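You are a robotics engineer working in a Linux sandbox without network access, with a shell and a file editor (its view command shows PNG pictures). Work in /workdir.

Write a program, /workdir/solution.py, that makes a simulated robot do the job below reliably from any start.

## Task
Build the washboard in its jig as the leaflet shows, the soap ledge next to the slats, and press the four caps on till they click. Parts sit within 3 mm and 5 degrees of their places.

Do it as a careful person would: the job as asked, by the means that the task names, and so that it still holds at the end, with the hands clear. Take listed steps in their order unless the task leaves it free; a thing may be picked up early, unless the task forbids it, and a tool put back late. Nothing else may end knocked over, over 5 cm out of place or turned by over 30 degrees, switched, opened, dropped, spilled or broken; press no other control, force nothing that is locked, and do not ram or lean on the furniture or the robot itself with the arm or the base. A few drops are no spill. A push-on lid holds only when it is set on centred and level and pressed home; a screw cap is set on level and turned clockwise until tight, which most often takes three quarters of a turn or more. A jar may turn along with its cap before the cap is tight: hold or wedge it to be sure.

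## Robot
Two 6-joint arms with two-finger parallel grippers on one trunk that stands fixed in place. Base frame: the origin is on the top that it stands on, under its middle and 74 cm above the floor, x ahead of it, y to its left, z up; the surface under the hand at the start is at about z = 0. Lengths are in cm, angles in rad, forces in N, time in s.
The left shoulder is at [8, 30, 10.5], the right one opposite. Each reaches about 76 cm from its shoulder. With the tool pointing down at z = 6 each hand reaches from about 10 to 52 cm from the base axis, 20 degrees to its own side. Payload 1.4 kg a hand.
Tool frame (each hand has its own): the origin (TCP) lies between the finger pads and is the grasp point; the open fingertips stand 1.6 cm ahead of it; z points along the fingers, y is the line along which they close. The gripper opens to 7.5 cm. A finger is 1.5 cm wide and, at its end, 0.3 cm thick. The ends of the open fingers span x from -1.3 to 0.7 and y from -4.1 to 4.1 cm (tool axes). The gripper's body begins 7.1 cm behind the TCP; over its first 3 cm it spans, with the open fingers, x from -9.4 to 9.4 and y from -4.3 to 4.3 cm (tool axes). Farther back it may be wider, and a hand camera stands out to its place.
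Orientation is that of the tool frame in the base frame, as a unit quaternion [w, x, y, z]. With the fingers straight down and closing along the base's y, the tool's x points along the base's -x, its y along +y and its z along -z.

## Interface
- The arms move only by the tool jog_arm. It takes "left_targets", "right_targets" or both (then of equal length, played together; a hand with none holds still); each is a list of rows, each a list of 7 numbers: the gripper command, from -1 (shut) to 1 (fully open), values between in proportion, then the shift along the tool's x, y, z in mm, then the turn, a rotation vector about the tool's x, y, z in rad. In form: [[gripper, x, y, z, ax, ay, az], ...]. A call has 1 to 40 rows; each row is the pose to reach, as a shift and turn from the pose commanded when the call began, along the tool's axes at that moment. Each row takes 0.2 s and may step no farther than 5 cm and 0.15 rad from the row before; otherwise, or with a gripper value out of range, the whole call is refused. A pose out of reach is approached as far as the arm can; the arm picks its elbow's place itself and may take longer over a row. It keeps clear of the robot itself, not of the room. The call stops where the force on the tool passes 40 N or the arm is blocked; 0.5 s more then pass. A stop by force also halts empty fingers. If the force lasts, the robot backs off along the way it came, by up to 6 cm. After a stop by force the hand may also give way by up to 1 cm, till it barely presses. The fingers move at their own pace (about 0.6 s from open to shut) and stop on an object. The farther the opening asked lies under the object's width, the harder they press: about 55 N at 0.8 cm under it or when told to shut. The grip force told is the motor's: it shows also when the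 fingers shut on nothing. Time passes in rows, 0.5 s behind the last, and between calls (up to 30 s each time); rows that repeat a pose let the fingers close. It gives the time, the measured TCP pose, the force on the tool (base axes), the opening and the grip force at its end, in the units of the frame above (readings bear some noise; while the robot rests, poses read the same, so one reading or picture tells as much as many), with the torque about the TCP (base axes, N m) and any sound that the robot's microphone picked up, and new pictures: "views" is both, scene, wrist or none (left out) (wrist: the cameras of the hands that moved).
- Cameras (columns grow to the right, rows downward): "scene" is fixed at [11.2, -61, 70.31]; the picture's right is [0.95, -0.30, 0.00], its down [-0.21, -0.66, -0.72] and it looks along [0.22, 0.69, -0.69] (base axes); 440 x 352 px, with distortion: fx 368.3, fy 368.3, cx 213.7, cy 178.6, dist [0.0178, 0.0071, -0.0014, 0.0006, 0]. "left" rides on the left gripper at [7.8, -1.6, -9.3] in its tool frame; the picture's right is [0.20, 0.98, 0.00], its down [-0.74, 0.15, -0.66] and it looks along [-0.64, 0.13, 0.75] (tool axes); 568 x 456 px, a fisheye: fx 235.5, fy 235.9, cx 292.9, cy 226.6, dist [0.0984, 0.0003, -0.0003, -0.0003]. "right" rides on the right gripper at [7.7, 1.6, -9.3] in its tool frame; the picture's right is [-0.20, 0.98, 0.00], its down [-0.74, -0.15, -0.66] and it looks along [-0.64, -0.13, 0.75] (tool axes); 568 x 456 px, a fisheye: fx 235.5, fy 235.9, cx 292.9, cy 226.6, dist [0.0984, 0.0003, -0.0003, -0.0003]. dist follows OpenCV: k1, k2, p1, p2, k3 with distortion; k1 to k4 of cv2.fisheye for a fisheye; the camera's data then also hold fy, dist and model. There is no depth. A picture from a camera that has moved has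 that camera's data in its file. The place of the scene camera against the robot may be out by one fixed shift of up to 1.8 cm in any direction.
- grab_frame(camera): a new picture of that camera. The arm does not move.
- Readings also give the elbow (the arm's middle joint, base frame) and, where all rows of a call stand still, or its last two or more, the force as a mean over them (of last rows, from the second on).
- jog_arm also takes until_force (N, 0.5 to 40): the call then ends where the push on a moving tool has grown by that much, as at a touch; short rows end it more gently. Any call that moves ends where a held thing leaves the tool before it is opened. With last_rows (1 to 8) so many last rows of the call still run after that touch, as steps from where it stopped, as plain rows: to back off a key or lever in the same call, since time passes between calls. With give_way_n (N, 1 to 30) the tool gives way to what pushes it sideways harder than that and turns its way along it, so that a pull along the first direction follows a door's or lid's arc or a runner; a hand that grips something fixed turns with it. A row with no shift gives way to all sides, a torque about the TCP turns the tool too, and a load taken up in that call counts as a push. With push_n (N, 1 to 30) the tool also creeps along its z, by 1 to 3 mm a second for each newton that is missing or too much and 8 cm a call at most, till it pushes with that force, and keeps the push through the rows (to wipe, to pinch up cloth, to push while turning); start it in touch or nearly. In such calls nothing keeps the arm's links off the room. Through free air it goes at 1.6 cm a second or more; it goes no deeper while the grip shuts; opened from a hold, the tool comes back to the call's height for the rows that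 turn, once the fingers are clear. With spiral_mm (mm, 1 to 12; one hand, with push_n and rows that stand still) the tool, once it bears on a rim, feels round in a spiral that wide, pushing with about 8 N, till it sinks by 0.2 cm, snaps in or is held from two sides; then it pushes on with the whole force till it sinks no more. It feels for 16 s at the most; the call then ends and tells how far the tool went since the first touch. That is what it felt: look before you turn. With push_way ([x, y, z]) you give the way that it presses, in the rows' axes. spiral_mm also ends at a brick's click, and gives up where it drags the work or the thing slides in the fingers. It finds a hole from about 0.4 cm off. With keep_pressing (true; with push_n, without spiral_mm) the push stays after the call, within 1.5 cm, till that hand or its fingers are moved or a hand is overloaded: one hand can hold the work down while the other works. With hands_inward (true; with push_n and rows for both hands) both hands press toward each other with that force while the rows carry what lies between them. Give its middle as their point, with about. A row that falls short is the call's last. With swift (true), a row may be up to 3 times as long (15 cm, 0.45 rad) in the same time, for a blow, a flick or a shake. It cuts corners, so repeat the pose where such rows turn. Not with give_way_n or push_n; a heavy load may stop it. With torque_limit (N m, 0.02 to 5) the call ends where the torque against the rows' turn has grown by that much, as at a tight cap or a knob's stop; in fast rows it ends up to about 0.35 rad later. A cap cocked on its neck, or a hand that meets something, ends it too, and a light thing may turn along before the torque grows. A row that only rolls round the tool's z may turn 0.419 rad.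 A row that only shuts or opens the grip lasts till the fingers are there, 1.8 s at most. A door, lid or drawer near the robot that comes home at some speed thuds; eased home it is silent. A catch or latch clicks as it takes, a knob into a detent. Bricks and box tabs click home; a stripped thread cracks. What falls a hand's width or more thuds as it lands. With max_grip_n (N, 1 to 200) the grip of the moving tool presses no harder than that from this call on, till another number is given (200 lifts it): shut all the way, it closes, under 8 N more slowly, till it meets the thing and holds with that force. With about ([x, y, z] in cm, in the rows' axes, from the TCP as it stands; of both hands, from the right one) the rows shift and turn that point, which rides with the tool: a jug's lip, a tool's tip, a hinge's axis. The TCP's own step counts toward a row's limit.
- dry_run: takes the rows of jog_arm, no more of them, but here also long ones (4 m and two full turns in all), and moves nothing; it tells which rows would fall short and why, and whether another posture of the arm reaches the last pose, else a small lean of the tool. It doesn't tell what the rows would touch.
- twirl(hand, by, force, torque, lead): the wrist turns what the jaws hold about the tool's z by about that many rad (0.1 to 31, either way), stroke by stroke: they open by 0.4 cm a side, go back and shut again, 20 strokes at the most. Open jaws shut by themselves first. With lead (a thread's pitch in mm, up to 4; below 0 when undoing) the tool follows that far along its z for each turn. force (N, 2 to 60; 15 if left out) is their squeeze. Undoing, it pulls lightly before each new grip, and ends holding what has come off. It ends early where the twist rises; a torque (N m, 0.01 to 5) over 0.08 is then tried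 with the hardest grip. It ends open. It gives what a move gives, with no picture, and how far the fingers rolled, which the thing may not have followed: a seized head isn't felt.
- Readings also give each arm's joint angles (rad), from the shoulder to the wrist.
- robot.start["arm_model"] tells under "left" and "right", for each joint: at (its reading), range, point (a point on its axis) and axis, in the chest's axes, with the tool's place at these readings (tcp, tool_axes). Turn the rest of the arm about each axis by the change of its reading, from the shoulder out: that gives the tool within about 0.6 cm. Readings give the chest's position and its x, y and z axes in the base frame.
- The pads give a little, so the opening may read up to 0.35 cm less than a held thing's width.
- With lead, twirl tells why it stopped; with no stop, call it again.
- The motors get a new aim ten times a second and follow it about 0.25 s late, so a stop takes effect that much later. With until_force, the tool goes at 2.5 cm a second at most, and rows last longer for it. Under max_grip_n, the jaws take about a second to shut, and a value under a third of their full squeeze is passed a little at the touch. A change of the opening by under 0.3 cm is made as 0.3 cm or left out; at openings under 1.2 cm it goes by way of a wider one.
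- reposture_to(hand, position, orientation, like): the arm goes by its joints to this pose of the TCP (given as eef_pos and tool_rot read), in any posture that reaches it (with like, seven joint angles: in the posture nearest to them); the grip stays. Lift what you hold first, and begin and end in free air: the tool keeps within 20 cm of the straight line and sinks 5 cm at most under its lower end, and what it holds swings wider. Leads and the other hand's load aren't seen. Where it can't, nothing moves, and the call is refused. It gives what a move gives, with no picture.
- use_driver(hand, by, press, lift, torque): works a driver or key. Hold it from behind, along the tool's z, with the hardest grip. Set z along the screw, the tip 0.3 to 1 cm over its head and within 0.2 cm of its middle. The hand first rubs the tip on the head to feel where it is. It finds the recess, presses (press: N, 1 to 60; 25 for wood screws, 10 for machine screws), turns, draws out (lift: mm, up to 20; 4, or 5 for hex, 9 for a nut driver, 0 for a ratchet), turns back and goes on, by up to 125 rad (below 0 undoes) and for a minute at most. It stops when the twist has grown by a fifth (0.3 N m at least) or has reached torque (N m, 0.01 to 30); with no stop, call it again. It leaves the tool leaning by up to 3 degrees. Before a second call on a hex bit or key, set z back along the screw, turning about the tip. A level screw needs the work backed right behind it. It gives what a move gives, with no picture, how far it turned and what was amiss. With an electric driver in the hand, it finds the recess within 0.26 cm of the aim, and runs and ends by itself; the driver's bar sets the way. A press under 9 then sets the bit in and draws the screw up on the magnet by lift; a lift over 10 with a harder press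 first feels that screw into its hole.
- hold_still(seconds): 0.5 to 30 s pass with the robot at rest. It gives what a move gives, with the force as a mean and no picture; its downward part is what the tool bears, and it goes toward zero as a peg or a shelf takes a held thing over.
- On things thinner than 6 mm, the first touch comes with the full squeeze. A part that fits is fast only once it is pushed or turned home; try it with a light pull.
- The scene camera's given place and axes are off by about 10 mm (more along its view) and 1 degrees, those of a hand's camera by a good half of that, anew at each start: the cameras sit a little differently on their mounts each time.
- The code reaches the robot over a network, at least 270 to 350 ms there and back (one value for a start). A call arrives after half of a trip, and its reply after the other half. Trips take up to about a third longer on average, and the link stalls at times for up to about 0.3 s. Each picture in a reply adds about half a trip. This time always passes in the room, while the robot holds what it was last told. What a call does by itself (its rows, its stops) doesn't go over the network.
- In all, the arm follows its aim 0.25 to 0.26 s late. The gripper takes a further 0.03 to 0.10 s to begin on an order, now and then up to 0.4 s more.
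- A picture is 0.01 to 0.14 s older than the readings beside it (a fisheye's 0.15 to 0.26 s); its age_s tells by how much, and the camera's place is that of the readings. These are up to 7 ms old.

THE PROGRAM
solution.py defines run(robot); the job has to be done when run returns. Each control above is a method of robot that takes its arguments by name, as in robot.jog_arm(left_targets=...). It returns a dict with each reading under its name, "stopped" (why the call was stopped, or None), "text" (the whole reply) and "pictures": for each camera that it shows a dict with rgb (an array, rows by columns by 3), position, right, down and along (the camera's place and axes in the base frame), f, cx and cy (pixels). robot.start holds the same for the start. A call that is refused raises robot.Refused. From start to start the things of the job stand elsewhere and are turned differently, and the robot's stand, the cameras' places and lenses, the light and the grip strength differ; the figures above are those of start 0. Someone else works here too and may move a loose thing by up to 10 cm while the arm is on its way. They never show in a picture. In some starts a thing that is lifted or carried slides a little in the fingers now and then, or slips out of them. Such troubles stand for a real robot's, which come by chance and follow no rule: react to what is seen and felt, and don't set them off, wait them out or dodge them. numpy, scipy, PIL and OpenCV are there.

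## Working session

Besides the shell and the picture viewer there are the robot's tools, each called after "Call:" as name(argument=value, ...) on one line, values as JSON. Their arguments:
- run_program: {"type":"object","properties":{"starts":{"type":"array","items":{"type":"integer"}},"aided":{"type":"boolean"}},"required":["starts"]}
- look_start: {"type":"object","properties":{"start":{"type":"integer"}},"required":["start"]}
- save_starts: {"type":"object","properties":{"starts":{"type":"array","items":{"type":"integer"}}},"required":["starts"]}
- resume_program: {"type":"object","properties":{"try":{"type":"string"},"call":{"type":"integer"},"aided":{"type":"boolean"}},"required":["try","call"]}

Start 0 reads:
t: 0.0
left_eef_pos: [39.68, 29.69, 10.48]
left_tool_rot: [-0.012, -0.001, 1.0, -0.002]
left_contact_force: [0.5, -0.2, 0.1]
left_wrist_torque: [-0.02, 0.03, 0.01]
left_width: 7.49
left_gripper_force: 0.0
left_joint angles: [0.007, 0.449, 0.0, 1.358, 1.358, 1.567, 0.007]
left_elbow: [19.39, 29.91, 34.31]
right_eef_pos: [39.83, -29.64, 11.56]
right_tool_rot: [-0.018, -0.001, 1.0, 0.003]
right_contact_force: [-0.2, -0.4, -0.8]
right_wrist_torque: [-0.02, -0.02, -0.02]
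right_width: 7.49
right_gripper_force: 0.1
right_joint angles: [0.007, 0.468, 0.0, 1.29, 1.419, 1.566, 0.005]
right_elbow: [19.89, -29.9, 34.1]
chest position: [0.0, -0.01, 10.51]
chest axes: [[1.0, 0.0, 0.0], [0.0, 1.0, 0.0], [0.0, 0.0, 1.0]]
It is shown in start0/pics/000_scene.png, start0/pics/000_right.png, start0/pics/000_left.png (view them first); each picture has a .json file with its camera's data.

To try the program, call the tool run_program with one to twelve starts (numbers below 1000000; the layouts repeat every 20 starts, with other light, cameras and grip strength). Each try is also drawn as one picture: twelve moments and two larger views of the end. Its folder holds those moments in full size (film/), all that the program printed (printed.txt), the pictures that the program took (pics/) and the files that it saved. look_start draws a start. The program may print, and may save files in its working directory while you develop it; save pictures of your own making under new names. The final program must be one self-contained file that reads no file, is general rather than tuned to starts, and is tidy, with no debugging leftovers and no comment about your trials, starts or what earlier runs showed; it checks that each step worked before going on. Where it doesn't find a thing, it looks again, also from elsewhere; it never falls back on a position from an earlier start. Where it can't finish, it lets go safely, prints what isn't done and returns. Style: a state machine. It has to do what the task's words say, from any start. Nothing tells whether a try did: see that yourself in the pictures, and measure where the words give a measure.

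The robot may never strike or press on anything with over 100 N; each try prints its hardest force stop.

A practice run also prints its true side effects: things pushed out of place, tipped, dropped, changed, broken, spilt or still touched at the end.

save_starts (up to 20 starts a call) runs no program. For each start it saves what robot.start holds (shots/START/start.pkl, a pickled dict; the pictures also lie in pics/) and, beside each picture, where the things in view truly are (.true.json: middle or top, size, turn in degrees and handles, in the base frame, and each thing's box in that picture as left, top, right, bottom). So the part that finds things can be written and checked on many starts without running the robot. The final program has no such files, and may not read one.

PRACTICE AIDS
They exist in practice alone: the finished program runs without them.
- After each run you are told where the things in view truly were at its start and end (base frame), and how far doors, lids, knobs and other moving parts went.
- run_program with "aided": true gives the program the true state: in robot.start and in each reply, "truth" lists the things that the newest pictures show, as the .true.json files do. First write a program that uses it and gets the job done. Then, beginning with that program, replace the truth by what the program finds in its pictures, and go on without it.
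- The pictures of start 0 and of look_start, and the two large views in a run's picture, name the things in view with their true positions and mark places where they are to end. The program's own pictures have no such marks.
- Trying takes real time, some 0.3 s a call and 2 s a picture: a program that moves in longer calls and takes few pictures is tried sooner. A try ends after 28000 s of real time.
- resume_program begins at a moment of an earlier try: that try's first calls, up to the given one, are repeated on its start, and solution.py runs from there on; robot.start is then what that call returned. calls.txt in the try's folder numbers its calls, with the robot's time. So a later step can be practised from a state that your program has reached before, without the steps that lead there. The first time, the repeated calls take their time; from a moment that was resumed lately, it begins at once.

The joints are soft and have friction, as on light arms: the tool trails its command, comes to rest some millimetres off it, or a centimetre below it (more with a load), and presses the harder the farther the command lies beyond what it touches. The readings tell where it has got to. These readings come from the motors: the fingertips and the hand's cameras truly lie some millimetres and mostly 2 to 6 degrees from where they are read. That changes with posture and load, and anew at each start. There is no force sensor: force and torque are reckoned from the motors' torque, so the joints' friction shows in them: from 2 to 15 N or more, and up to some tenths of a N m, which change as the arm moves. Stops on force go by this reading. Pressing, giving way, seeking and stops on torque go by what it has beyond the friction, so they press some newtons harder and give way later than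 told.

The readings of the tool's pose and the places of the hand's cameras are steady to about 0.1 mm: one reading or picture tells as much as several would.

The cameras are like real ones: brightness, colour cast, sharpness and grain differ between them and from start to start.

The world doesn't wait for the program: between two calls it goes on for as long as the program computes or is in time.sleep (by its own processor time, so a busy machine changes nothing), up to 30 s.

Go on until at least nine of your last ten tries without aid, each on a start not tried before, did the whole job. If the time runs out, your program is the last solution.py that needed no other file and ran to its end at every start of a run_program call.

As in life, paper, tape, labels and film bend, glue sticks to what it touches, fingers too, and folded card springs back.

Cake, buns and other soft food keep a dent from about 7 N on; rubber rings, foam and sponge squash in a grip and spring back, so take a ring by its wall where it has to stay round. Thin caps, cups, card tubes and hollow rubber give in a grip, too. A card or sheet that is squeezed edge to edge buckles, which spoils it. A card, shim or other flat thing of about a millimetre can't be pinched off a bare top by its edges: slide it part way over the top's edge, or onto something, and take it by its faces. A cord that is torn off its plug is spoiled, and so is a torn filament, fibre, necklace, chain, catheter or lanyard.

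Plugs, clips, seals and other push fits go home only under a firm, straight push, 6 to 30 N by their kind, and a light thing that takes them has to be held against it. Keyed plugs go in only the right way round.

```bash
cd /workdir; ls -laR . | head -50; cat start0/pics/*.json; nproc; free -g; python3 -c "import sys, numpy, scipy, cv2, PIL; print(sys.version, numpy.__version__, scipy.__version__, cv2.__version__, PIL.__version__)"
```

```text
.:
total 16
drwxr-xr-x  4 agent agent 4096 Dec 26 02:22 .
drwxr-xr-x 22 root  root  4096 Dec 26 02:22 ..
drwxr-xr-x  2 agent agent 4096 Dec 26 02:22 pics
drwxr-xr-x  3 agent agent 4096 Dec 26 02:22 start0

./pics:
total 8
drwxr-xr-x 2 agent agent 4096 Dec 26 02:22 .
drwxr-xr-x 4 agent agent 4096 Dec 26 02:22 ..

./start0:
total 12
drwxr-xr-x 3 agent agent 4096 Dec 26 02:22 .
drwxr-xr-x 4 agent agent 4096 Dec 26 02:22 ..
drwxr-xr-x 2 agent agent 4096 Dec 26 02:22 pics

./start0/pics:
total 968
drwxr-xr-x 2 agent agent   4096 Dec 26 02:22 .
drwxr-xr-x 3 agent agent   4096 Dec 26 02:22 ..
-rw-r--r-- 1 agent agent    271 Jan  1  1970 000_left.json
-rw-r--r-- 1 agent agent 371450 Jan  1  1970 000_left.png
-rw-r--r-- 1 agent agent    274 Jan  1  1970 000_right.json
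-rw-r--r-- 1 agent agent 332737 Jan  1  1970 000_right.png
-rw-r--r-- 1 agent agent    271 Jan  1  1970 000_scene.json
-rw-r--r-- 1 agent agent 259167 Jan  1  1970 000_scene.png
{"position": [32.14, 28.16, 20.07], "right": [-0.206, 0.9785, 0.0021], "down": [0.7535, 0.1573, 0.6385], "along": [0.6244, 0.1331, -0.7696], "f": 235.5, "cx": 292.9, "cy": 226.6, "fy": 235.9, "dist": [0.0984, 0.0003, -0.0003, -0.0003], "model": "fisheye", "age_s": 0.218}{"position": [32.47, -28.14, 21.16], "right": [0.1997, 0.9798, -0.0016], "down": [0.7616, -0.1542, 0.6294], "along": [0.6166, -0.1269, -0.777], "f": 235.5, "cx": 292.9, "cy": 226.6, "fy": 235.9, "dist": [0.0984, 0.0003, -0.0003, -0.0003], "model": "fisheye", "age_s": 0.208}{"position": [11.2, -61.0, 70.31], "right": [0.9527, -0.304, 0.0], "down": [-0.2107, -0.6601, -0.7211], "along": [0.2192, 0.6869, -0.6929], "f": 368.3, "cx": 213.7, "cy": 178.6, "fy": 368.3, "dist": [0.0178, 0.0071, -0.0014, 0.0006, 0], "model": "radial", "age_s": 0.016}2
               total        used        free      shared  buff/cache   available
Mem:               3           0           3           0           0           3
Swap:              0           0           0
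3.13.15 (main, Aug  5 2026, 12:25:43) [GCC 15.3.0] 2.3.5 1.16.1 4.12.0 12.3.0
```

View /workdir/start0/pics/000_scene.png

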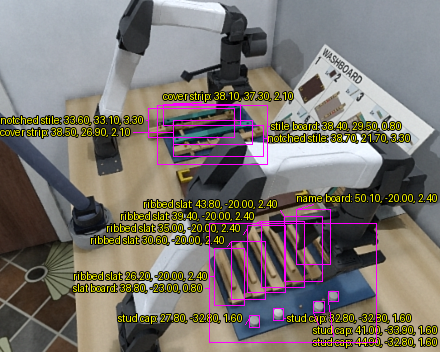

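View /workdir/start0/pics/000_right.png

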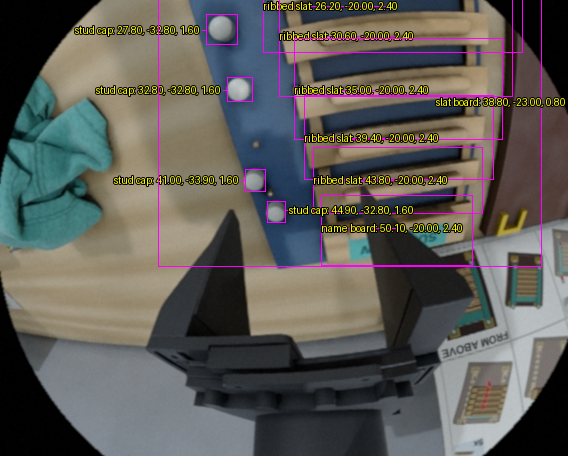

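View /workdir/start0/pics/000_left.png

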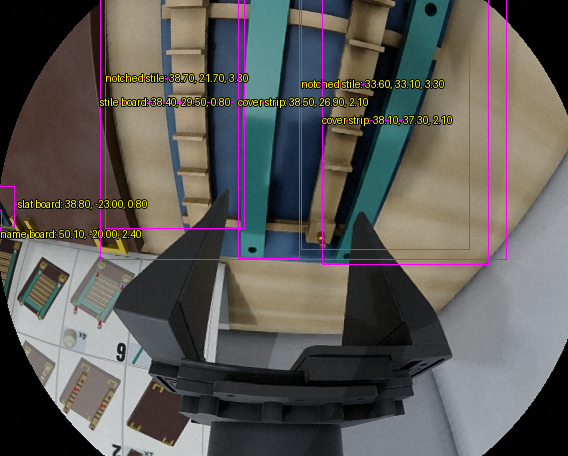

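Call:
save_starts(starts=[0,1,2,3,4,5,6,7,8,9,10,11,12,13,14,15,16,17,18,19])

```text
shots/0: start.pkl, pics/000_scene.true.json, pics/000_right.true.json, pics/000_left.true.json
shots/1: start.pkl, pics/000_scene.true.json, pics/000_right.true.json, pics/000_left.true.json
shots/2: start.pkl, pics/000_scene.true.json, pics/000_right.true.json, pics/000_left.true.json
shots/3: start.pkl, pics/000_scene.true.json, pics/000_right.true.json, pics/000_left.true.json
shots/4: start.pkl, pics/000_scene.true.json, pics/000_right.true.json, pics/000_left.true.json
shots/5: start.pkl, pics/000_scene.true.json, pics/000_right.true.json, pics/000_left.true.json
shots/6: start.pkl, pics/000_scene.true.json, pics/000_right.true.json, pics/000_left.true.json
shots/7: start.pkl, pics/000_scene.true.json, pics/000_right.true.json, pics/000_left.true.json
shots/8: start.pkl, pics/000_scene.true.json, pics/000_right.true.json, pics/000_left.true.json
shots/9: start.pkl, pics/000_scene.true.json, pics/000_right.true.json, pics/000_left.true.json
shots/10: start.pkl, pics/000_scene.true.json, pics/000_right.true.json, pics/000_left.true.json
shots/11: start.pkl, pics/000_scene.true.json, pics/000_right.true.json, pics/000_left.true.json
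shots/12: start.pkl, pics/000_scene.true.json, pics/000_right.true.json, pics/000_left.true.json
shots/13: start.pkl, pics/000_scene.true.json, pics/000_right.true.json, pics/000_left.true.json
shots/14: start.pkl, pics/000_scene.true.json, pics/000_right.true.json, pics/000_left.true.json
shots/15: start.pkl, pics/000_scene.true.json, pics/000_right.true.json, pics/000_left.true.json
shots/16: start.pkl, pics/000_scene.true.json, pics/000_right.true.json, pics/000_left.true.json
shots/17: start.pkl, pics/000_scene.true.json, pics/000_right.true.json, pics/000_left.true.json
shots/18: start.pkl, pics/000_scene.true.json, pics/000_right.true.json, pics/000_left.true.json
shots/19: start.pkl, pics/000_scene.true.json, pics/000_right.true.json, pics/000_left.true.json
```

Call:
look_start(start=1)

```text
t: 0.0
left_eef_pos: [39.75, 29.66, 10.92]
left_tool_rot: [-0.01, -0.001, 1.0, -0.002]
left_contact_force: [-0.6, 0.1, -0.2]
left_wrist_torque: [-0.02, -0.03, -0.02]
left_width: 7.49
left_gripper_force: 0.1
left_joint angles: [0.007, 0.449, 0.0, 1.34, 1.374, 1.567, 0.009]
left_elbow: [19.4, 29.93, 34.31]
right_eef_pos: [20.4, -51.92, 11.73]
right_tool_rot: [-0.004, 0.0, 1.0, -0.003]
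right_contact_force: [-0.3, 0.3, -0.1]
right_wrist_torque: [-0.04, -0.02, 0.02]
right_width: 7.49
right_gripper_force: 0.0
right_joint angles: [-0.857, 0.065, 0.0, 1.792, 1.286, 1.58, -0.857]
right_elbow: [8.4, -32.8, 36.8]
chest position: [0.0, -0.01, 10.52]
chest axes: [[1.0, 0.0, 0.0], [0.0, 1.0, 0.0], [0.0, 0.0, 1.0]]
pictures: runs/002_start1/pics/000_scene.png, runs/002_start1/pics/000_right.png, runs/002_start1/pics/000_left.png
```

```bash
cd /workdir; ls -R shots/0 runs; for f in shots/0/pics/*.true.json; do echo $f; cat $f; echo; done; python3 -c "
import pickle
s=pickle.load(open('shots/0/start.pkl','rb'))
for k,v in s.items():
    if k!='pictures': print(k, repr(v))
    else:
        for c in v: print(c, {a:(b if a!='rgb' else b.shape) for a,b in v[c].items()})
"
```

```text
runs:
002_start1

runs/002_start1:
pics

runs/002_start1/pics:
000_left.json
000_left.png
000_right.json
000_right.png
000_scene.json
000_scene.png

shots/0:
pics
start.pkl

shots/0/pics:
000_left.json
000_left.png
000_left.true.json
000_right.json
000_right.png
000_right.true.json
000_scene.json
000_scene.png
000_scene.true.json
shots/0/pics/000_left.true.json
{"time_s": 0.0, "things": [{"name": "notched stile", "centre": [33.6, 33.1, 3.3], "size": [2.4, 28.0, 3.3], "yaw": -87.0, "tilt": 0, "foot_top_z": [1.6, 4.9], "box": [301, -75, 469, 249]}, {"name": "cover strip", "centre": [38.1, 37.3, 2.1], "size": [2.4, 25.6, 0.9], "yaw": -88.0, "tilt": 0, "foot_top_z": [1.6, 2.5], "box": [322, -27, 488, 264]}, {"name": "notched stile", "centre": [38.7, 21.7, 3.3], "size": [2.4, 28.0, 3.3], "yaw": -88.0, "tilt": 0, "foot_top_z": [1.6, 4.9], "box": [105, -72, 244, 228]}, {"name": "cover strip", "centre": [38.5, 26.9, 2.1], "size": [2.4, 25.6, 0.9], "yaw": -88.0, "tilt": 0, "foot_top_z": [1.6, 2.5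], "box": [238, -52, 299, 258]}, {"name": "ribbed slat", "centre": [26.2, -20.0, 2.4], "size": [17.0, 2.6, 2.6], "yaw": -90.0, "tilt": 0, "foot_top_z": [1.1, 3.7]}, {"name": "ribbed slat", "centre": [30.6, -20.0, 2.4], "size": [17.0, 2.6, 2.6], "yaw": -90.0, "tilt": 0, "foot_top_z": [1.1, 3.7]}, {"name": "ribbed slat", "centre": [35.0, -20.0, 2.4], "size": [17.0, 2.6, 2.6], "yaw": -90.0, "tilt": 0, "foot_top_z": [1.1, 3.7]}, {"name": "ribbed slat", "centre": [39.4, -20.0, 2.4], "size": [17.0, 2.6, 2.6], "yaw": -90.0, "tilt": 0, "foot_top_z": [1.1, 3.7]}, {"name": "ribbed slat", "centre": [43.8, -20.0, 2.4], "size": [17.0, 2.6, 2.6], "yaw": -90.0, "tilt": 0, "foot_top_z": [1.1, 3.7]}, {"name": "name board", "centre": [50.1, -20.0, 2.4], "size": [17.0, 5.4, 2.6], "yaw": -90.0, "tilt": 0, "foot_top_z": [1.1, 3.7], "box": [-8, 210, 1, 228]}, {"name": "stud cap", "centre": [27.8, -32.8, 1.6], "size": [1.8, 1.8, 1.5], "yaw": 90.0, "tilt": 0, "foot_top_z": [0.8, 2.3]}, {"name": "stud cap", "centre": [32.8, -32.8, 1.6], "size": [1.8, 1.8, 1.5], "yaw": 90.0, "tilt": 0, "foot_top_z": [0.8, 2.3]}, {"name": "stud cap", "centre": [41.0, -33.9, 1.6], "size": [1.8, 1.8, 1.5], "yaw": 92.0, "tilt": 0, "foot_top_z": [0.8, 2.3]}, {"name": "stud cap", "centre": [44.9, -32.8, 1.6], "size": [1.8, 1.8, 1.5], "yaw": 86.0, "tilt": 0, "foot_top_z": [0.8, 2.3]}, {"name": "stile board", "centre": [38.4, 29.5, 0.8], "size": [21.0, 30.0, 1.6], "yaw": -88.0, "tilt": 0, "foot_top_z": [0.0, 1.6], "box": [100, -58, 506, 259]}, {"name": "slat board", "centre": [38.8, -23.0, 0.8], "size": [24.0, 30.0, 1.6], "yaw": -90.0, "tilt": 0, "foot_top_z": [0.0, 1.6], "box": [-8, 186, 14, 227]}]}
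shots/0/pics/000_right.true.json
{"time_s": 0.0, "things": [{"name": "notched stile", "centre": [33.6, 33.1, 3.3], "size": [2.4, 28.0, 3.3], "yaw": -87.0, "tilt": 0, "foot_top_z": [1.6, 4.9]}, {"name": "cover strip", "centre": [38.1, 37.3, 2.1], "size": [2.4, 25.6, 0.9], "yaw": -88.0, "tilt": 0, "foot_top_z": [1.6, 2.5]}, {"name": "notched stile", "centre": [38.7, 21.7, 3.3], "size": [2.4, 28.0, 3.3], "yaw": -88.0, "tilt": 0, "foot_top_z": [1.6, 4.9]}, {"name": "cover strip", "centre": [38.5, 26.9, 2.1], "size": [2.4, 25.6, 0.9], "yaw": -88.0, "tilt": 0, "foot_top_z": [1.6, 2.5]}, {"name": "ribbed slat", "centre": [26.2, -20.0, 2.4], "size": [17.0, 2.6, 2.6], "yaw": -90.0, "tilt": 0, "foot_top_z": [1.1, 3.7], "box": [263, -74, 522, 52]}, {"name": "ribbed slat", "centre": [30.6, -20.0, 2.4], "size": [17.0, 2.6, 2.6], "yaw": -90.0, "tilt": 0, "foot_top_z": [1.1, 3.7], "box": [279, -20, 512, 96]}, {"name": "ribbed slat", "centre": [35.0, -20.0, 2.4], "size": [17.0, 2.6, 2.6], "yaw": -90.0, "tilt": 0, "foot_top_z": [1.1, 3.7], "box": [294, 38, 502, 139]}, {"name": "ribbed slat", "centre": [39.4, -20.0, 2.4], "size": [17.0, 2.6, 2.6], "yaw": -90.0, "tilt": 0, "foot_top_z": [1.1, 3.7], "box": [304, 95, 493, 179]}, {"name": "ribbed slat", "centre": [43.8, -20.0, 2.4], "size": [17.0, 2.6, 2.6], "yaw": -90.0, "tilt": 0, "foot_top_z": [1.1, 3.7], "box": [313, 147, 482, 213]}, {"name": "name board", "centre": [50.1, -20.0, 2.4], "size": [17.0, 5.4, 2.6], "yaw": -90.0, "tilt": 0, "foot_top_z": [1.1, 3.7], "box": [321, 195, 472, 265]}, {"name": "stud cap", "centre": [27.8, -32.8, 1.6], "size": [1.8, 1.8, 1.5], "yaw": 90.0, "tilt": 0, "foot_top_z": [0.8, 2.3], "box": [206, 14, 237, 44]}, {"name": "stud cap", "centre": [32.8, -32.8, 1.6], "size": [1.8, 1.8, 1.5], "yaw": 90.0, "tilt": 0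, "foot_top_z": [0.8, 2.3], "box": [227, 77, 252, 101]}, {"name": "stud cap", "centre": [41.0, -33.9, 1.6], "size": [1.8, 1.8, 1.5], "yaw": 92.0, "tilt": 0, "foot_top_z": [0.8, 2.3], "box": [245, 169, 265, 191]}, {"name": "stud cap", "centre": [44.9, -32.8, 1.6], "size": [1.8, 1.8, 1.5], "yaw": 86.0, "tilt": 0, "foot_top_z": [0.8, 2.3], "box": [267, 201, 285, 222]}, {"name": "stile board", "centre": [38.4, 29.5, 0.8], "size": [21.0, 30.0, 1.6], "yaw": -88.0, "tilt": 0, "foot_top_z": [0.0, 1.6]}, {"name": "slat board", "centre": [38.8, -23.0, 0.8], "size": [24.0, 30.0, 1.6], "yaw": -90.0, "tilt": 0, "foot_top_z": [0.0, 1.6], "box": [158, -67, 541, 266]}]}
shots/0/pics/000_scene.true.json
{"time_s": 0.0, "things": [{"name": "notched stile", "centre": [33.6, 33.1, 3.3], "size": [2.4, 28.0, 3.3], "yaw": -87.0, "tilt": 0, "foot_top_z": [1.6, 4.9], "box": [148, 108, 234, 137]}, {"name": "cover strip", "centre": [38.1, 37.3, 2.1], "size": [2.4, 25.6, 0.9], "yaw": -88.0, "tilt": 0, "foot_top_z": [1.6, 2.5], "box": [163, 104, 240, 125]}, {"name": "notched stile", "centre": [38.7, 21.7, 3.3], "size": [2.4, 28.0, 3.3], "yaw": -88.0, "tilt": 0, "foot_top_z": [1.6, 4.9], "box": [173, 125, 263, 156]}, {"name": "cover strip", "centre": [38.5, 26.9, 2.1], "size": [2.4, 25.6, 0.9], "yaw": -88.0, "tilt": 0, "foot_top_z": [1.6, 2.5], "box": [173, 120, 252, 144]}, {"name": "ribbed slat", "centre": [26.2, -20.0, 2.4], "size": [17.0, 2.6, 2.6], "yaw": -90.0, "tilt": 0, "foot_top_z": [1.1, 3.7], "box": [214, 248, 244, 305]}, {"name": "ribbed slat", "centre": [30.6, -20.0, 2.4], "size": [17.0, 2.6, 2.6], "yaw": -90.0, "tilt": 0, "foot_top_z": [1.1, 3.7], "box": [231, 241, 265, 299]}, {"name": "ribbed slat", "centre": [35.0, -20.0, 2.4], "size": [17.0, 2.6, 2.6], "yaw": -90.0, "tilt": 0, "foot_top_z":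 [1.1, 3.7], "box": [247, 225, 285, 292]}, {"name": "ribbed slat", "centre": [39.4, -20.0, 2.4], "size": [17.0, 2.6, 2.6], "yaw": -90.0, "tilt": 0, "foot_top_z": [1.1, 3.7], "box": [261, 221, 304, 287]}, {"name": "ribbed slat", "centre": [43.8, -20.0, 2.4], "size": [17.0, 2.6, 2.6], "yaw": -90.0, "tilt": 0, "foot_top_z": [1.1, 3.7], "box": [284, 216, 322, 281]}, {"name": "name board", "centre": [50.1, -20.0, 2.4], "size": [17.0, 5.4, 2.6], "yaw": -90.0, "tilt": 0, "foot_top_z": [1.1, 3.7], "box": [296, 209, 330, 264]}, {"name": "stud cap", "centre": [27.8, -32.8, 1.6], "size": [1.8, 1.8, 1.5], "yaw": 90.0, "tilt": 0, "foot_top_z": [0.8, 2.3], "box": [249, 315, 259, 327]}, {"name": "stud cap", "centre": [32.8, -32.8, 1.6], "size": [1.8, 1.8, 1.5], "yaw": 90.0, "tilt": 0, "foot_top_z": [0.8, 2.3], "box": [273, 308, 283, 320]}, {"name": "stud cap", "centre": [41.0, -33.9, 1.6], "size": [1.8, 1.8, 1.5], "yaw": 92.0, "tilt": 0, "foot_top_z": [0.8, 2.3], "box": [313, 301, 324, 312]}, {"name": "stud cap", "centre": [44.9, -32.8, 1.6], "size": [1.8, 1.8, 1.5], "yaw": 86.0, "tilt": 0, "foot_top_z": [0.8, 2.3], "box": [328, 291, 338, 301]}, {"name": "stile board", "centre": [38.4, 29.5, 0.8], "size": [21.0, 30.0, 1.6], "yaw": -88.0, "tilt": 0, "foot_top_z": [0.0, 1.6], "box": [157, 105, 267, 164]}, {"name": "slat board", "centre": [38.8, -23.0, 0.8], "size": [24.0, 30.0, 1.6], "yaw": -90.0, "tilt": 0, "foot_top_z": [0.0, 1.6], "box": [209, 223, 376, 342]}]}
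stopped None
text 't: 0.0\nleft_eef_pos: [39.68, 29.69, 10.48]\nleft_tool_rot: [-0.012, -0.001, 1.0, -0.002]\nleft_contact_force: [0.5, -0.2, 0.1]\nleft_wrist_torque: [-0.02, 0.03, 0.01]\nleft_width: 7.49\nleft_gripper_force: 0.0\nleft_joint angles: [0.007, 0.449, 0.0, 1.358, 1.358, 1.567, 0.007]\nleft_elbow: [19.39, 29.91, 34.31]\nright_eef_pos: [39.83, -29.64, 11.56]\nright_tool_rot: [-0.018, -0.001, 1.0, 0.003]\nright_contact_force: [-0.2, -0.4, -0.8]\nright_wrist_torque: [-0.02, -0.02, -0.02]\nright_width: 7.49\nright_gripper_force: 0.1\nright_joint angles: [0.007, 0.468, 0.0, 1.29, 1.419, 1.566, 0.005]\nright_elbow: [19.89, -29.9, 34.1]\nchest position: [0.0, -0.01, 10.51]\nchest axes: [[1.0, 0.0, 0.0], [0.0, 1.0, 0.0], [0.0, 0.0, 1.0]]'
t 0.0
left_eef_pos [39.68, 29.69, 10.48]
left_tool_rot [-0.012, -0.001, 1.0, -0.002]
left_contact_force [0.5, -0.2, 0.1]
left_wrist_torque [-0.02, 0.03, 0.01]
left_width 7.49
left_gripper_force 0.0
left_joint angles [0.007, 0.449, 0.0, 1.358, 1.358, 1.567, 0.007]
left_elbow [19.39, 29.91, 34.31]
right_eef_pos [39.83, -29.64, 11.56]
right_tool_rot [-0.018, -0.001, 1.0, 0.003]
right_contact_force [-0.2, -0.4, -0.8]
right_wrist_torque [-0.02, -0.02, -0.02]
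right_width 7.49
right_gripper_force 0.1
right_joint angles [0.007, 0.468, 0.0, 1.29, 1.419, 1.566, 0.005]
right_elbow [19.89, -29.9, 34.1]
chest position [0.0, -0.01, 10.51]
chest axes [[1.0, 0.0, 0.0], [0.0, 1.0, 0.0], [0.0, 0.0, 1.0]]
scene {'position': array([ 11.2 , -61.  ,  70.31]), 'right': array([ 0.9527, -0.304 ,  0.    ]), 'down': array([-0.2107, -0.6601, -0.7211]), 'along': array([ 0.2192,  0.6869, -0.6929]), 'f': 368.3, 'cx': 213.7, 'cy': 178.6, 'fy': 368.3, 'dist': array([ 0.0178,  0.0071, -0.0014,  0.0006,  0.    ]), 'model': 'radial', 'age_s': 0.016, 'rgb': (352, 440, 3)}
right {'position': array([ 32.47, -28.14,  21.16]), 'right': array([ 0.1997,  0.9798, -0.0016]), 'down': array([ 0.7616, -0.1542,  0.6294]), 'along': array([ 0.6166, -0.1269, -0.777 ]), 'f': 235.5, 'cx': 292.9, 'cy': 226.6, 'fy': 235.9, 'dist': array([ 0.0984,  0.0003, -0.0003, -0.0003]), 'model': 'fisheye', 'age_s': 0.208, 'rgb': (456, 568, 3)}
left {'position': array([32.14, 28.16, 20.07]), 'right': array([-0.206 ,  0.9785,  0.0021]), 'down': array([0.7535, 0.1573, 0.6385]), 'along': array([ 0.6244,  0.1331, -0.7696]), 'f': 235.5, 'cx': 292.9, 'cy': 226.6, 'fy': 235.9, 'dist': array([ 0.0984,  0.0003, -0.0003, -0.0003]), 'model': 'fisheye', 'age_s': 0.218, 'rgb': (456, 568, 3)}
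arm_model {'left': {'at': [0.00628, 0.44803, 0.0, 1.35856, 1.35856, 1.56713, 0.00768], 'range': [[-2.58309, 3.01942], [-1.53589, 2.05949], [0.0, 0.0], [0.03491, 3.05433], [-1.53589, 1.53589], [0.03491, 3.10669], [-2.05949, 2.05949]], 'point': [[6.0, 30.0, -4.09], [8.0, 29.98, 0.0], [8.0, 29.98, 0.0], [19.44, 29.91, 23.8], [44.66, 29.75, 23.91], [48.43, 29.73, 16.42], [44.4, 29.74, 12.98]], 'axis': [[0.0, 0.0, -1.0], [0.0064, 1.0, 0.0], [0.0, 0.0, 0.0], [0.0064, 1.0, 0.0], [0.0064, 1.0, 0.0], [0.9997, -0.0064, -0.0235], [0.0236, 0.0036, 0.9997]], 'slides': [False, False, False, False, False, False, False], 'tcp': [39.69, 29.69, -0.01], 'tool_axes': [[-0.9997, -0.0013, 0.0236], [-0.0014, 1.0, -0.0036], [-0.0236, -0.0036, -0.9997]]}, 'right': {'at': [0.00733, 0.46722, 0.0, 1.29032, 1.41895, 1.56573, 0.00541], 'range': [[-2.58309, 3.01942], [-1.53589, 2.05949], [0.0, 0.0], [0.03491, 3.05433], [-1.53589, 1.53589], [0.03491, 3.10669], [-2.05949, 2.05949]], 'point': [[6.0, -30.0, -4.09], [8.0, -29.98, 0.0], [8.0, -29.98, 0.0], [19.89, -29.9, 23.57], [45.08, -29.71, 24.92], [48.77, -29.69, 17.39], [44.7, -29.7, 14.0]], 'axis': [[0.0, 0.0, 1.0], [-0.0073, 1.0, 0.0], [0.0, 0.0, 0.0], [-0.0073, 1.0, 0.0], [-0.0073, 1.0, 0.0], [-0.9994, -0.0073, 0.035], [-0.035, 0.0048, -0.9994]], 'slides': [False, False, False, False, False, False, False], 'tcp': [39.84, -29.65, 1.06], 'tool_axes': [[-0.9994, -0.0018, 0.035], [-0.0016, 1.0, 0.0049], [-0.035, 0.0048, -0.9994]]}}
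```

View /workdir/runs/002_start1/pics/000_scene.png

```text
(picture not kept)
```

```bash
cd /workdir; mkdir -p v; cat > mont.py <<'E'
import sys, numpy as np
from PIL import Image
def mont(files, cols, scale, out):
    ims=[Image.open(f).convert('RGB') for f in files]
    w,h=ims[0].size; w=int(w*scale);h=int(h*scale)
    rows=(len(ims)+cols-1)//cols
    M=Image.new('RGB',(w*cols,h*rows))
    for i,im in enumerate(ims):
        M.paste(im.resize((w,h),Image.LANCZOS),((i%cols)*w,(i//cols)*h))
    M.save(out)
if __name__=='__main__':
    mont(sys.argv[4:],int(sys.argv[2]),float(sys.argv[3]),sys.argv[1])
E
python3 mont.py v/a.png 4 1 $(for i in 0 1 2 3 4 5 6 7 8 9 10 11; do echo shots/$i/pics/000_scene.png; done)
python3 mont.py v/b.png 4 1 $(for i in 12 13 14 15 16 17 18 19; do echo shots/$i/pics/000_scene.png; done)
python3 - <<'E'
import json,pickle,numpy as np
for i in range(20):
    s=pickle.load(open(f'shots/{i}/start.pkl','rb'))
    th={}
    t=json.load(open(f'shots/{i}/pics/000_scene.true.json'))['things']
    sc=s.get('scene') or s['pictures']['scene']
    print(i, 'L',s['left_eef_pos'],'R',s['right_eef_pos'],'cam',sc['position'],sc['along'],sc['f'],sc['rgb'].shape, s['left']['rgb'].shape, s['left']['f'], s['left'].get('model'))
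    for x in t:
        if x['name'] not in('ribbed slat',): print('    ',x['name'],x['centre'],x['size'],x['yaw'])
    if i>3: break
E
```

```text
Traceback (most recent call last):
  File "<stdin>", line 7, in <module>
KeyError: 'left'
```

View /workdir/v/a.png

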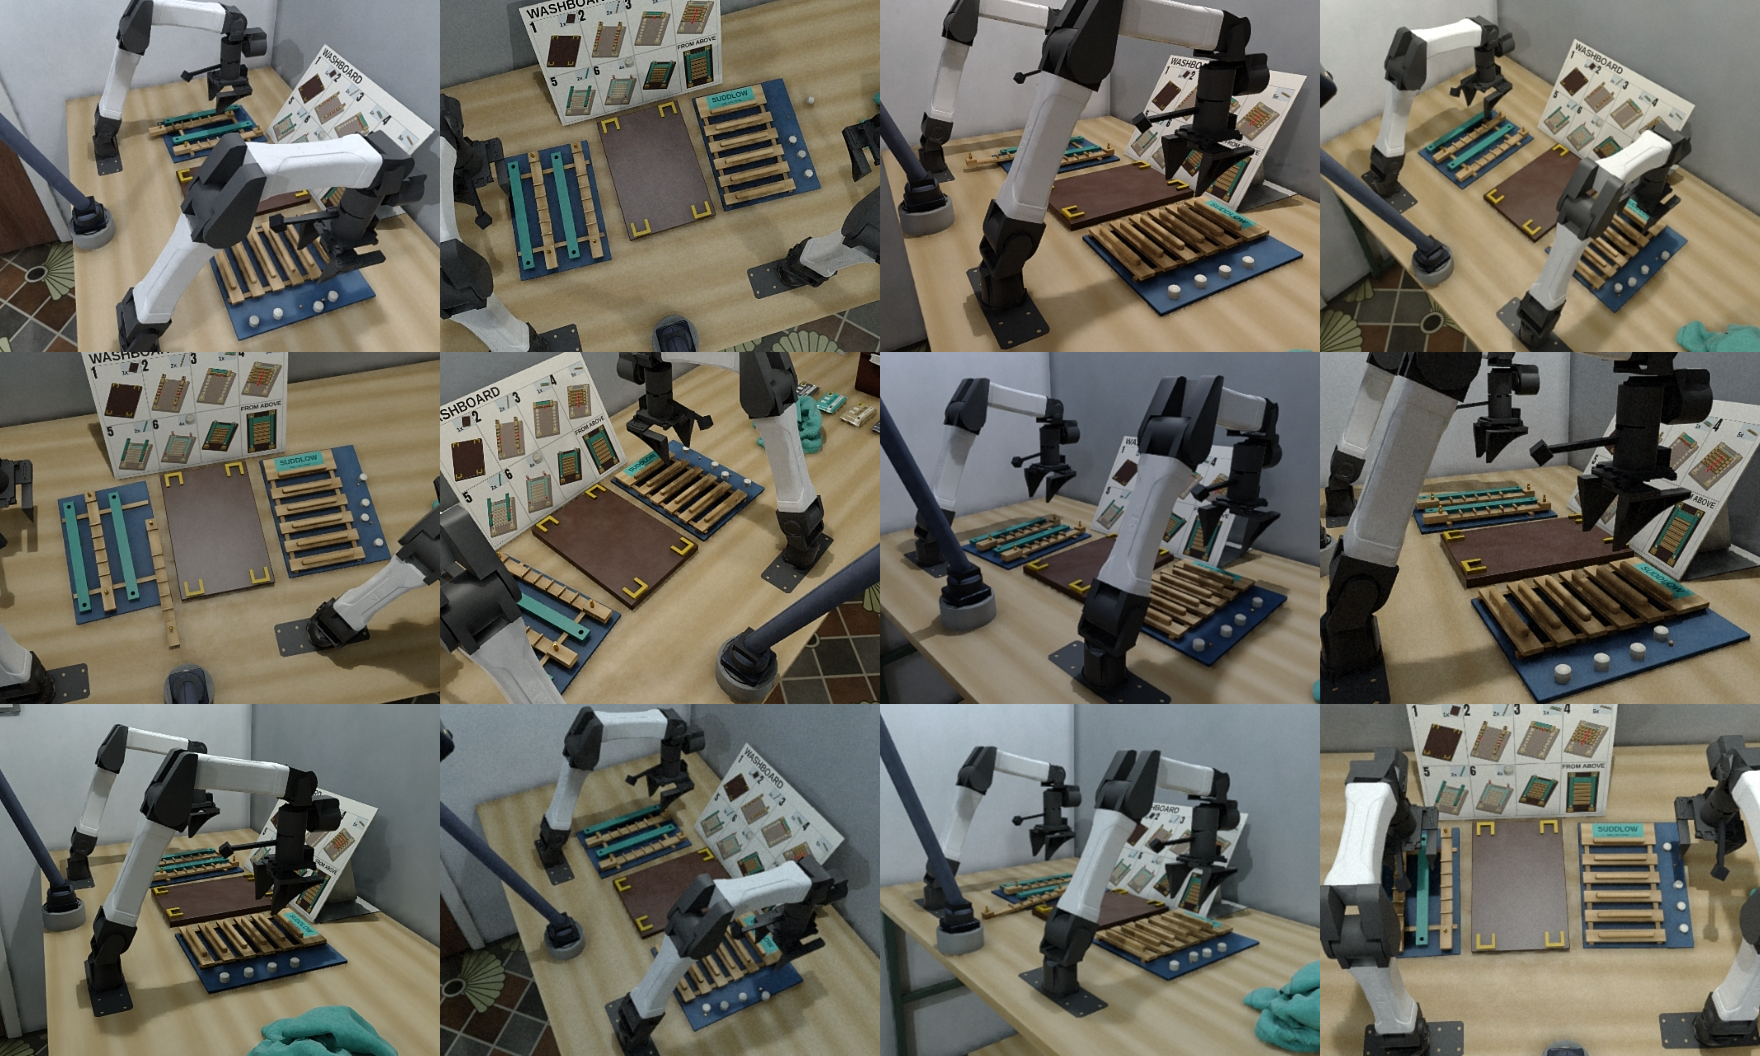

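View /workdir/v/b.png

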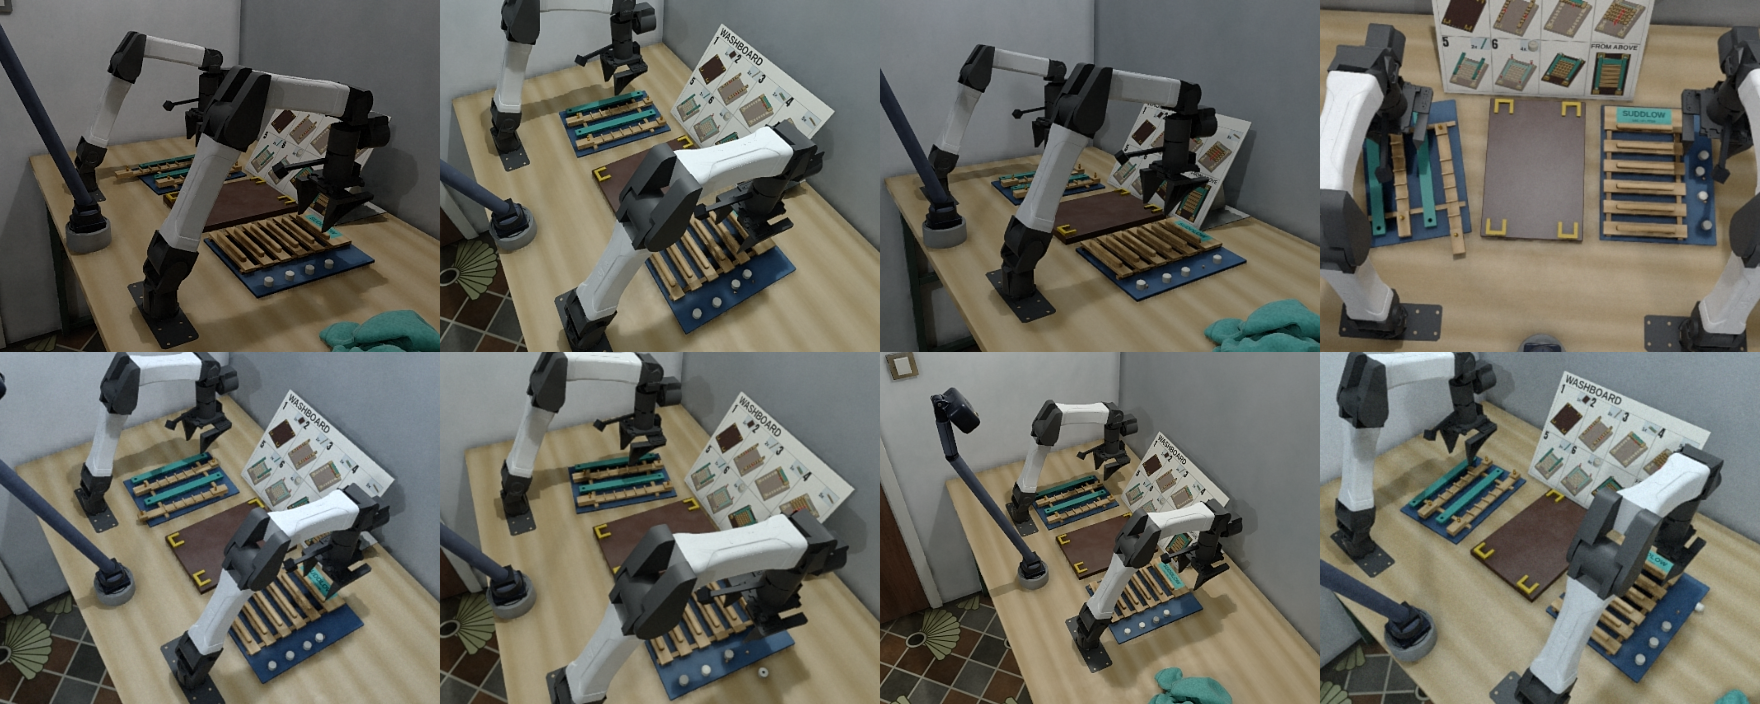

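```bash
cd /workdir; python3 - <<'E'
import json,pickle,numpy as np
for i in range(20):
    s=pickle.load(open(f'shots/{i}/start.pkl','rb'))
    t=json.load(open(f'shots/{i}/pics/000_scene.true.json'))['things']
    P=s['pictures']
    sc=P['scene']
    print(i, 'L',s['left_eef_pos'],'R',s['right_eef_pos'],'cam',sc['position'],sc['f'],sc['rgb'].shape, P['left']['rgb'].shape, P['left']['f'], P['left'].get('model'),P['left']['dist'][0], P['right']['f'])
    d={}
    for x in t:
        d.setdefault(x['name'],[]).append((x['centre'][0],x['centre'][1],x['centre'][2],x['yaw']))
    for k,v in d.items(): print('    ',k,' '.join('(%.1f %.1f %.1f %.0f)'%a for a in v))
E
```

```text
0 L [39.68, 29.69, 10.48] R [39.83, -29.64, 11.56] cam [ 11.2  -61.    70.31] 368.3 (352, 440, 3) (456, 568, 3) 235.5 fisheye 0.0984 235.5
     notched stile (33.6 33.1 3.3 -87) (38.7 21.7 3.3 -88)
     cover strip (38.1 37.3 2.1 -88) (38.5 26.9 2.1 -88)
     ribbed slat (26.2 -20.0 2.4 -90) (30.6 -20.0 2.4 -90) (35.0 -20.0 2.4 -90) (39.4 -20.0 2.4 -90) (43.8 -20.0 2.4 -90)
     name board (50.1 -20.0 2.4 -90)
     stud cap (27.8 -32.8 1.6 90) (32.8 -32.8 1.6 90) (41.0 -33.9 1.6 92) (44.9 -32.8 1.6 86)
     stile board (38.4 29.5 0.8 -88)
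     slat board (38.8 -23.0 0.8 -90)
1 L [39.75, 29.66, 10.92] R [20.4, -51.92, 11.73] cam [  8.62   2.15 101.41] 430.8 (352, 440, 3) (456, 568, 3) 235.5 fisheye 0.0984 235.5Traceback (most recent call last):
  File "<stdin>", line 10, in <module>
KeyError: 'yaw'
```

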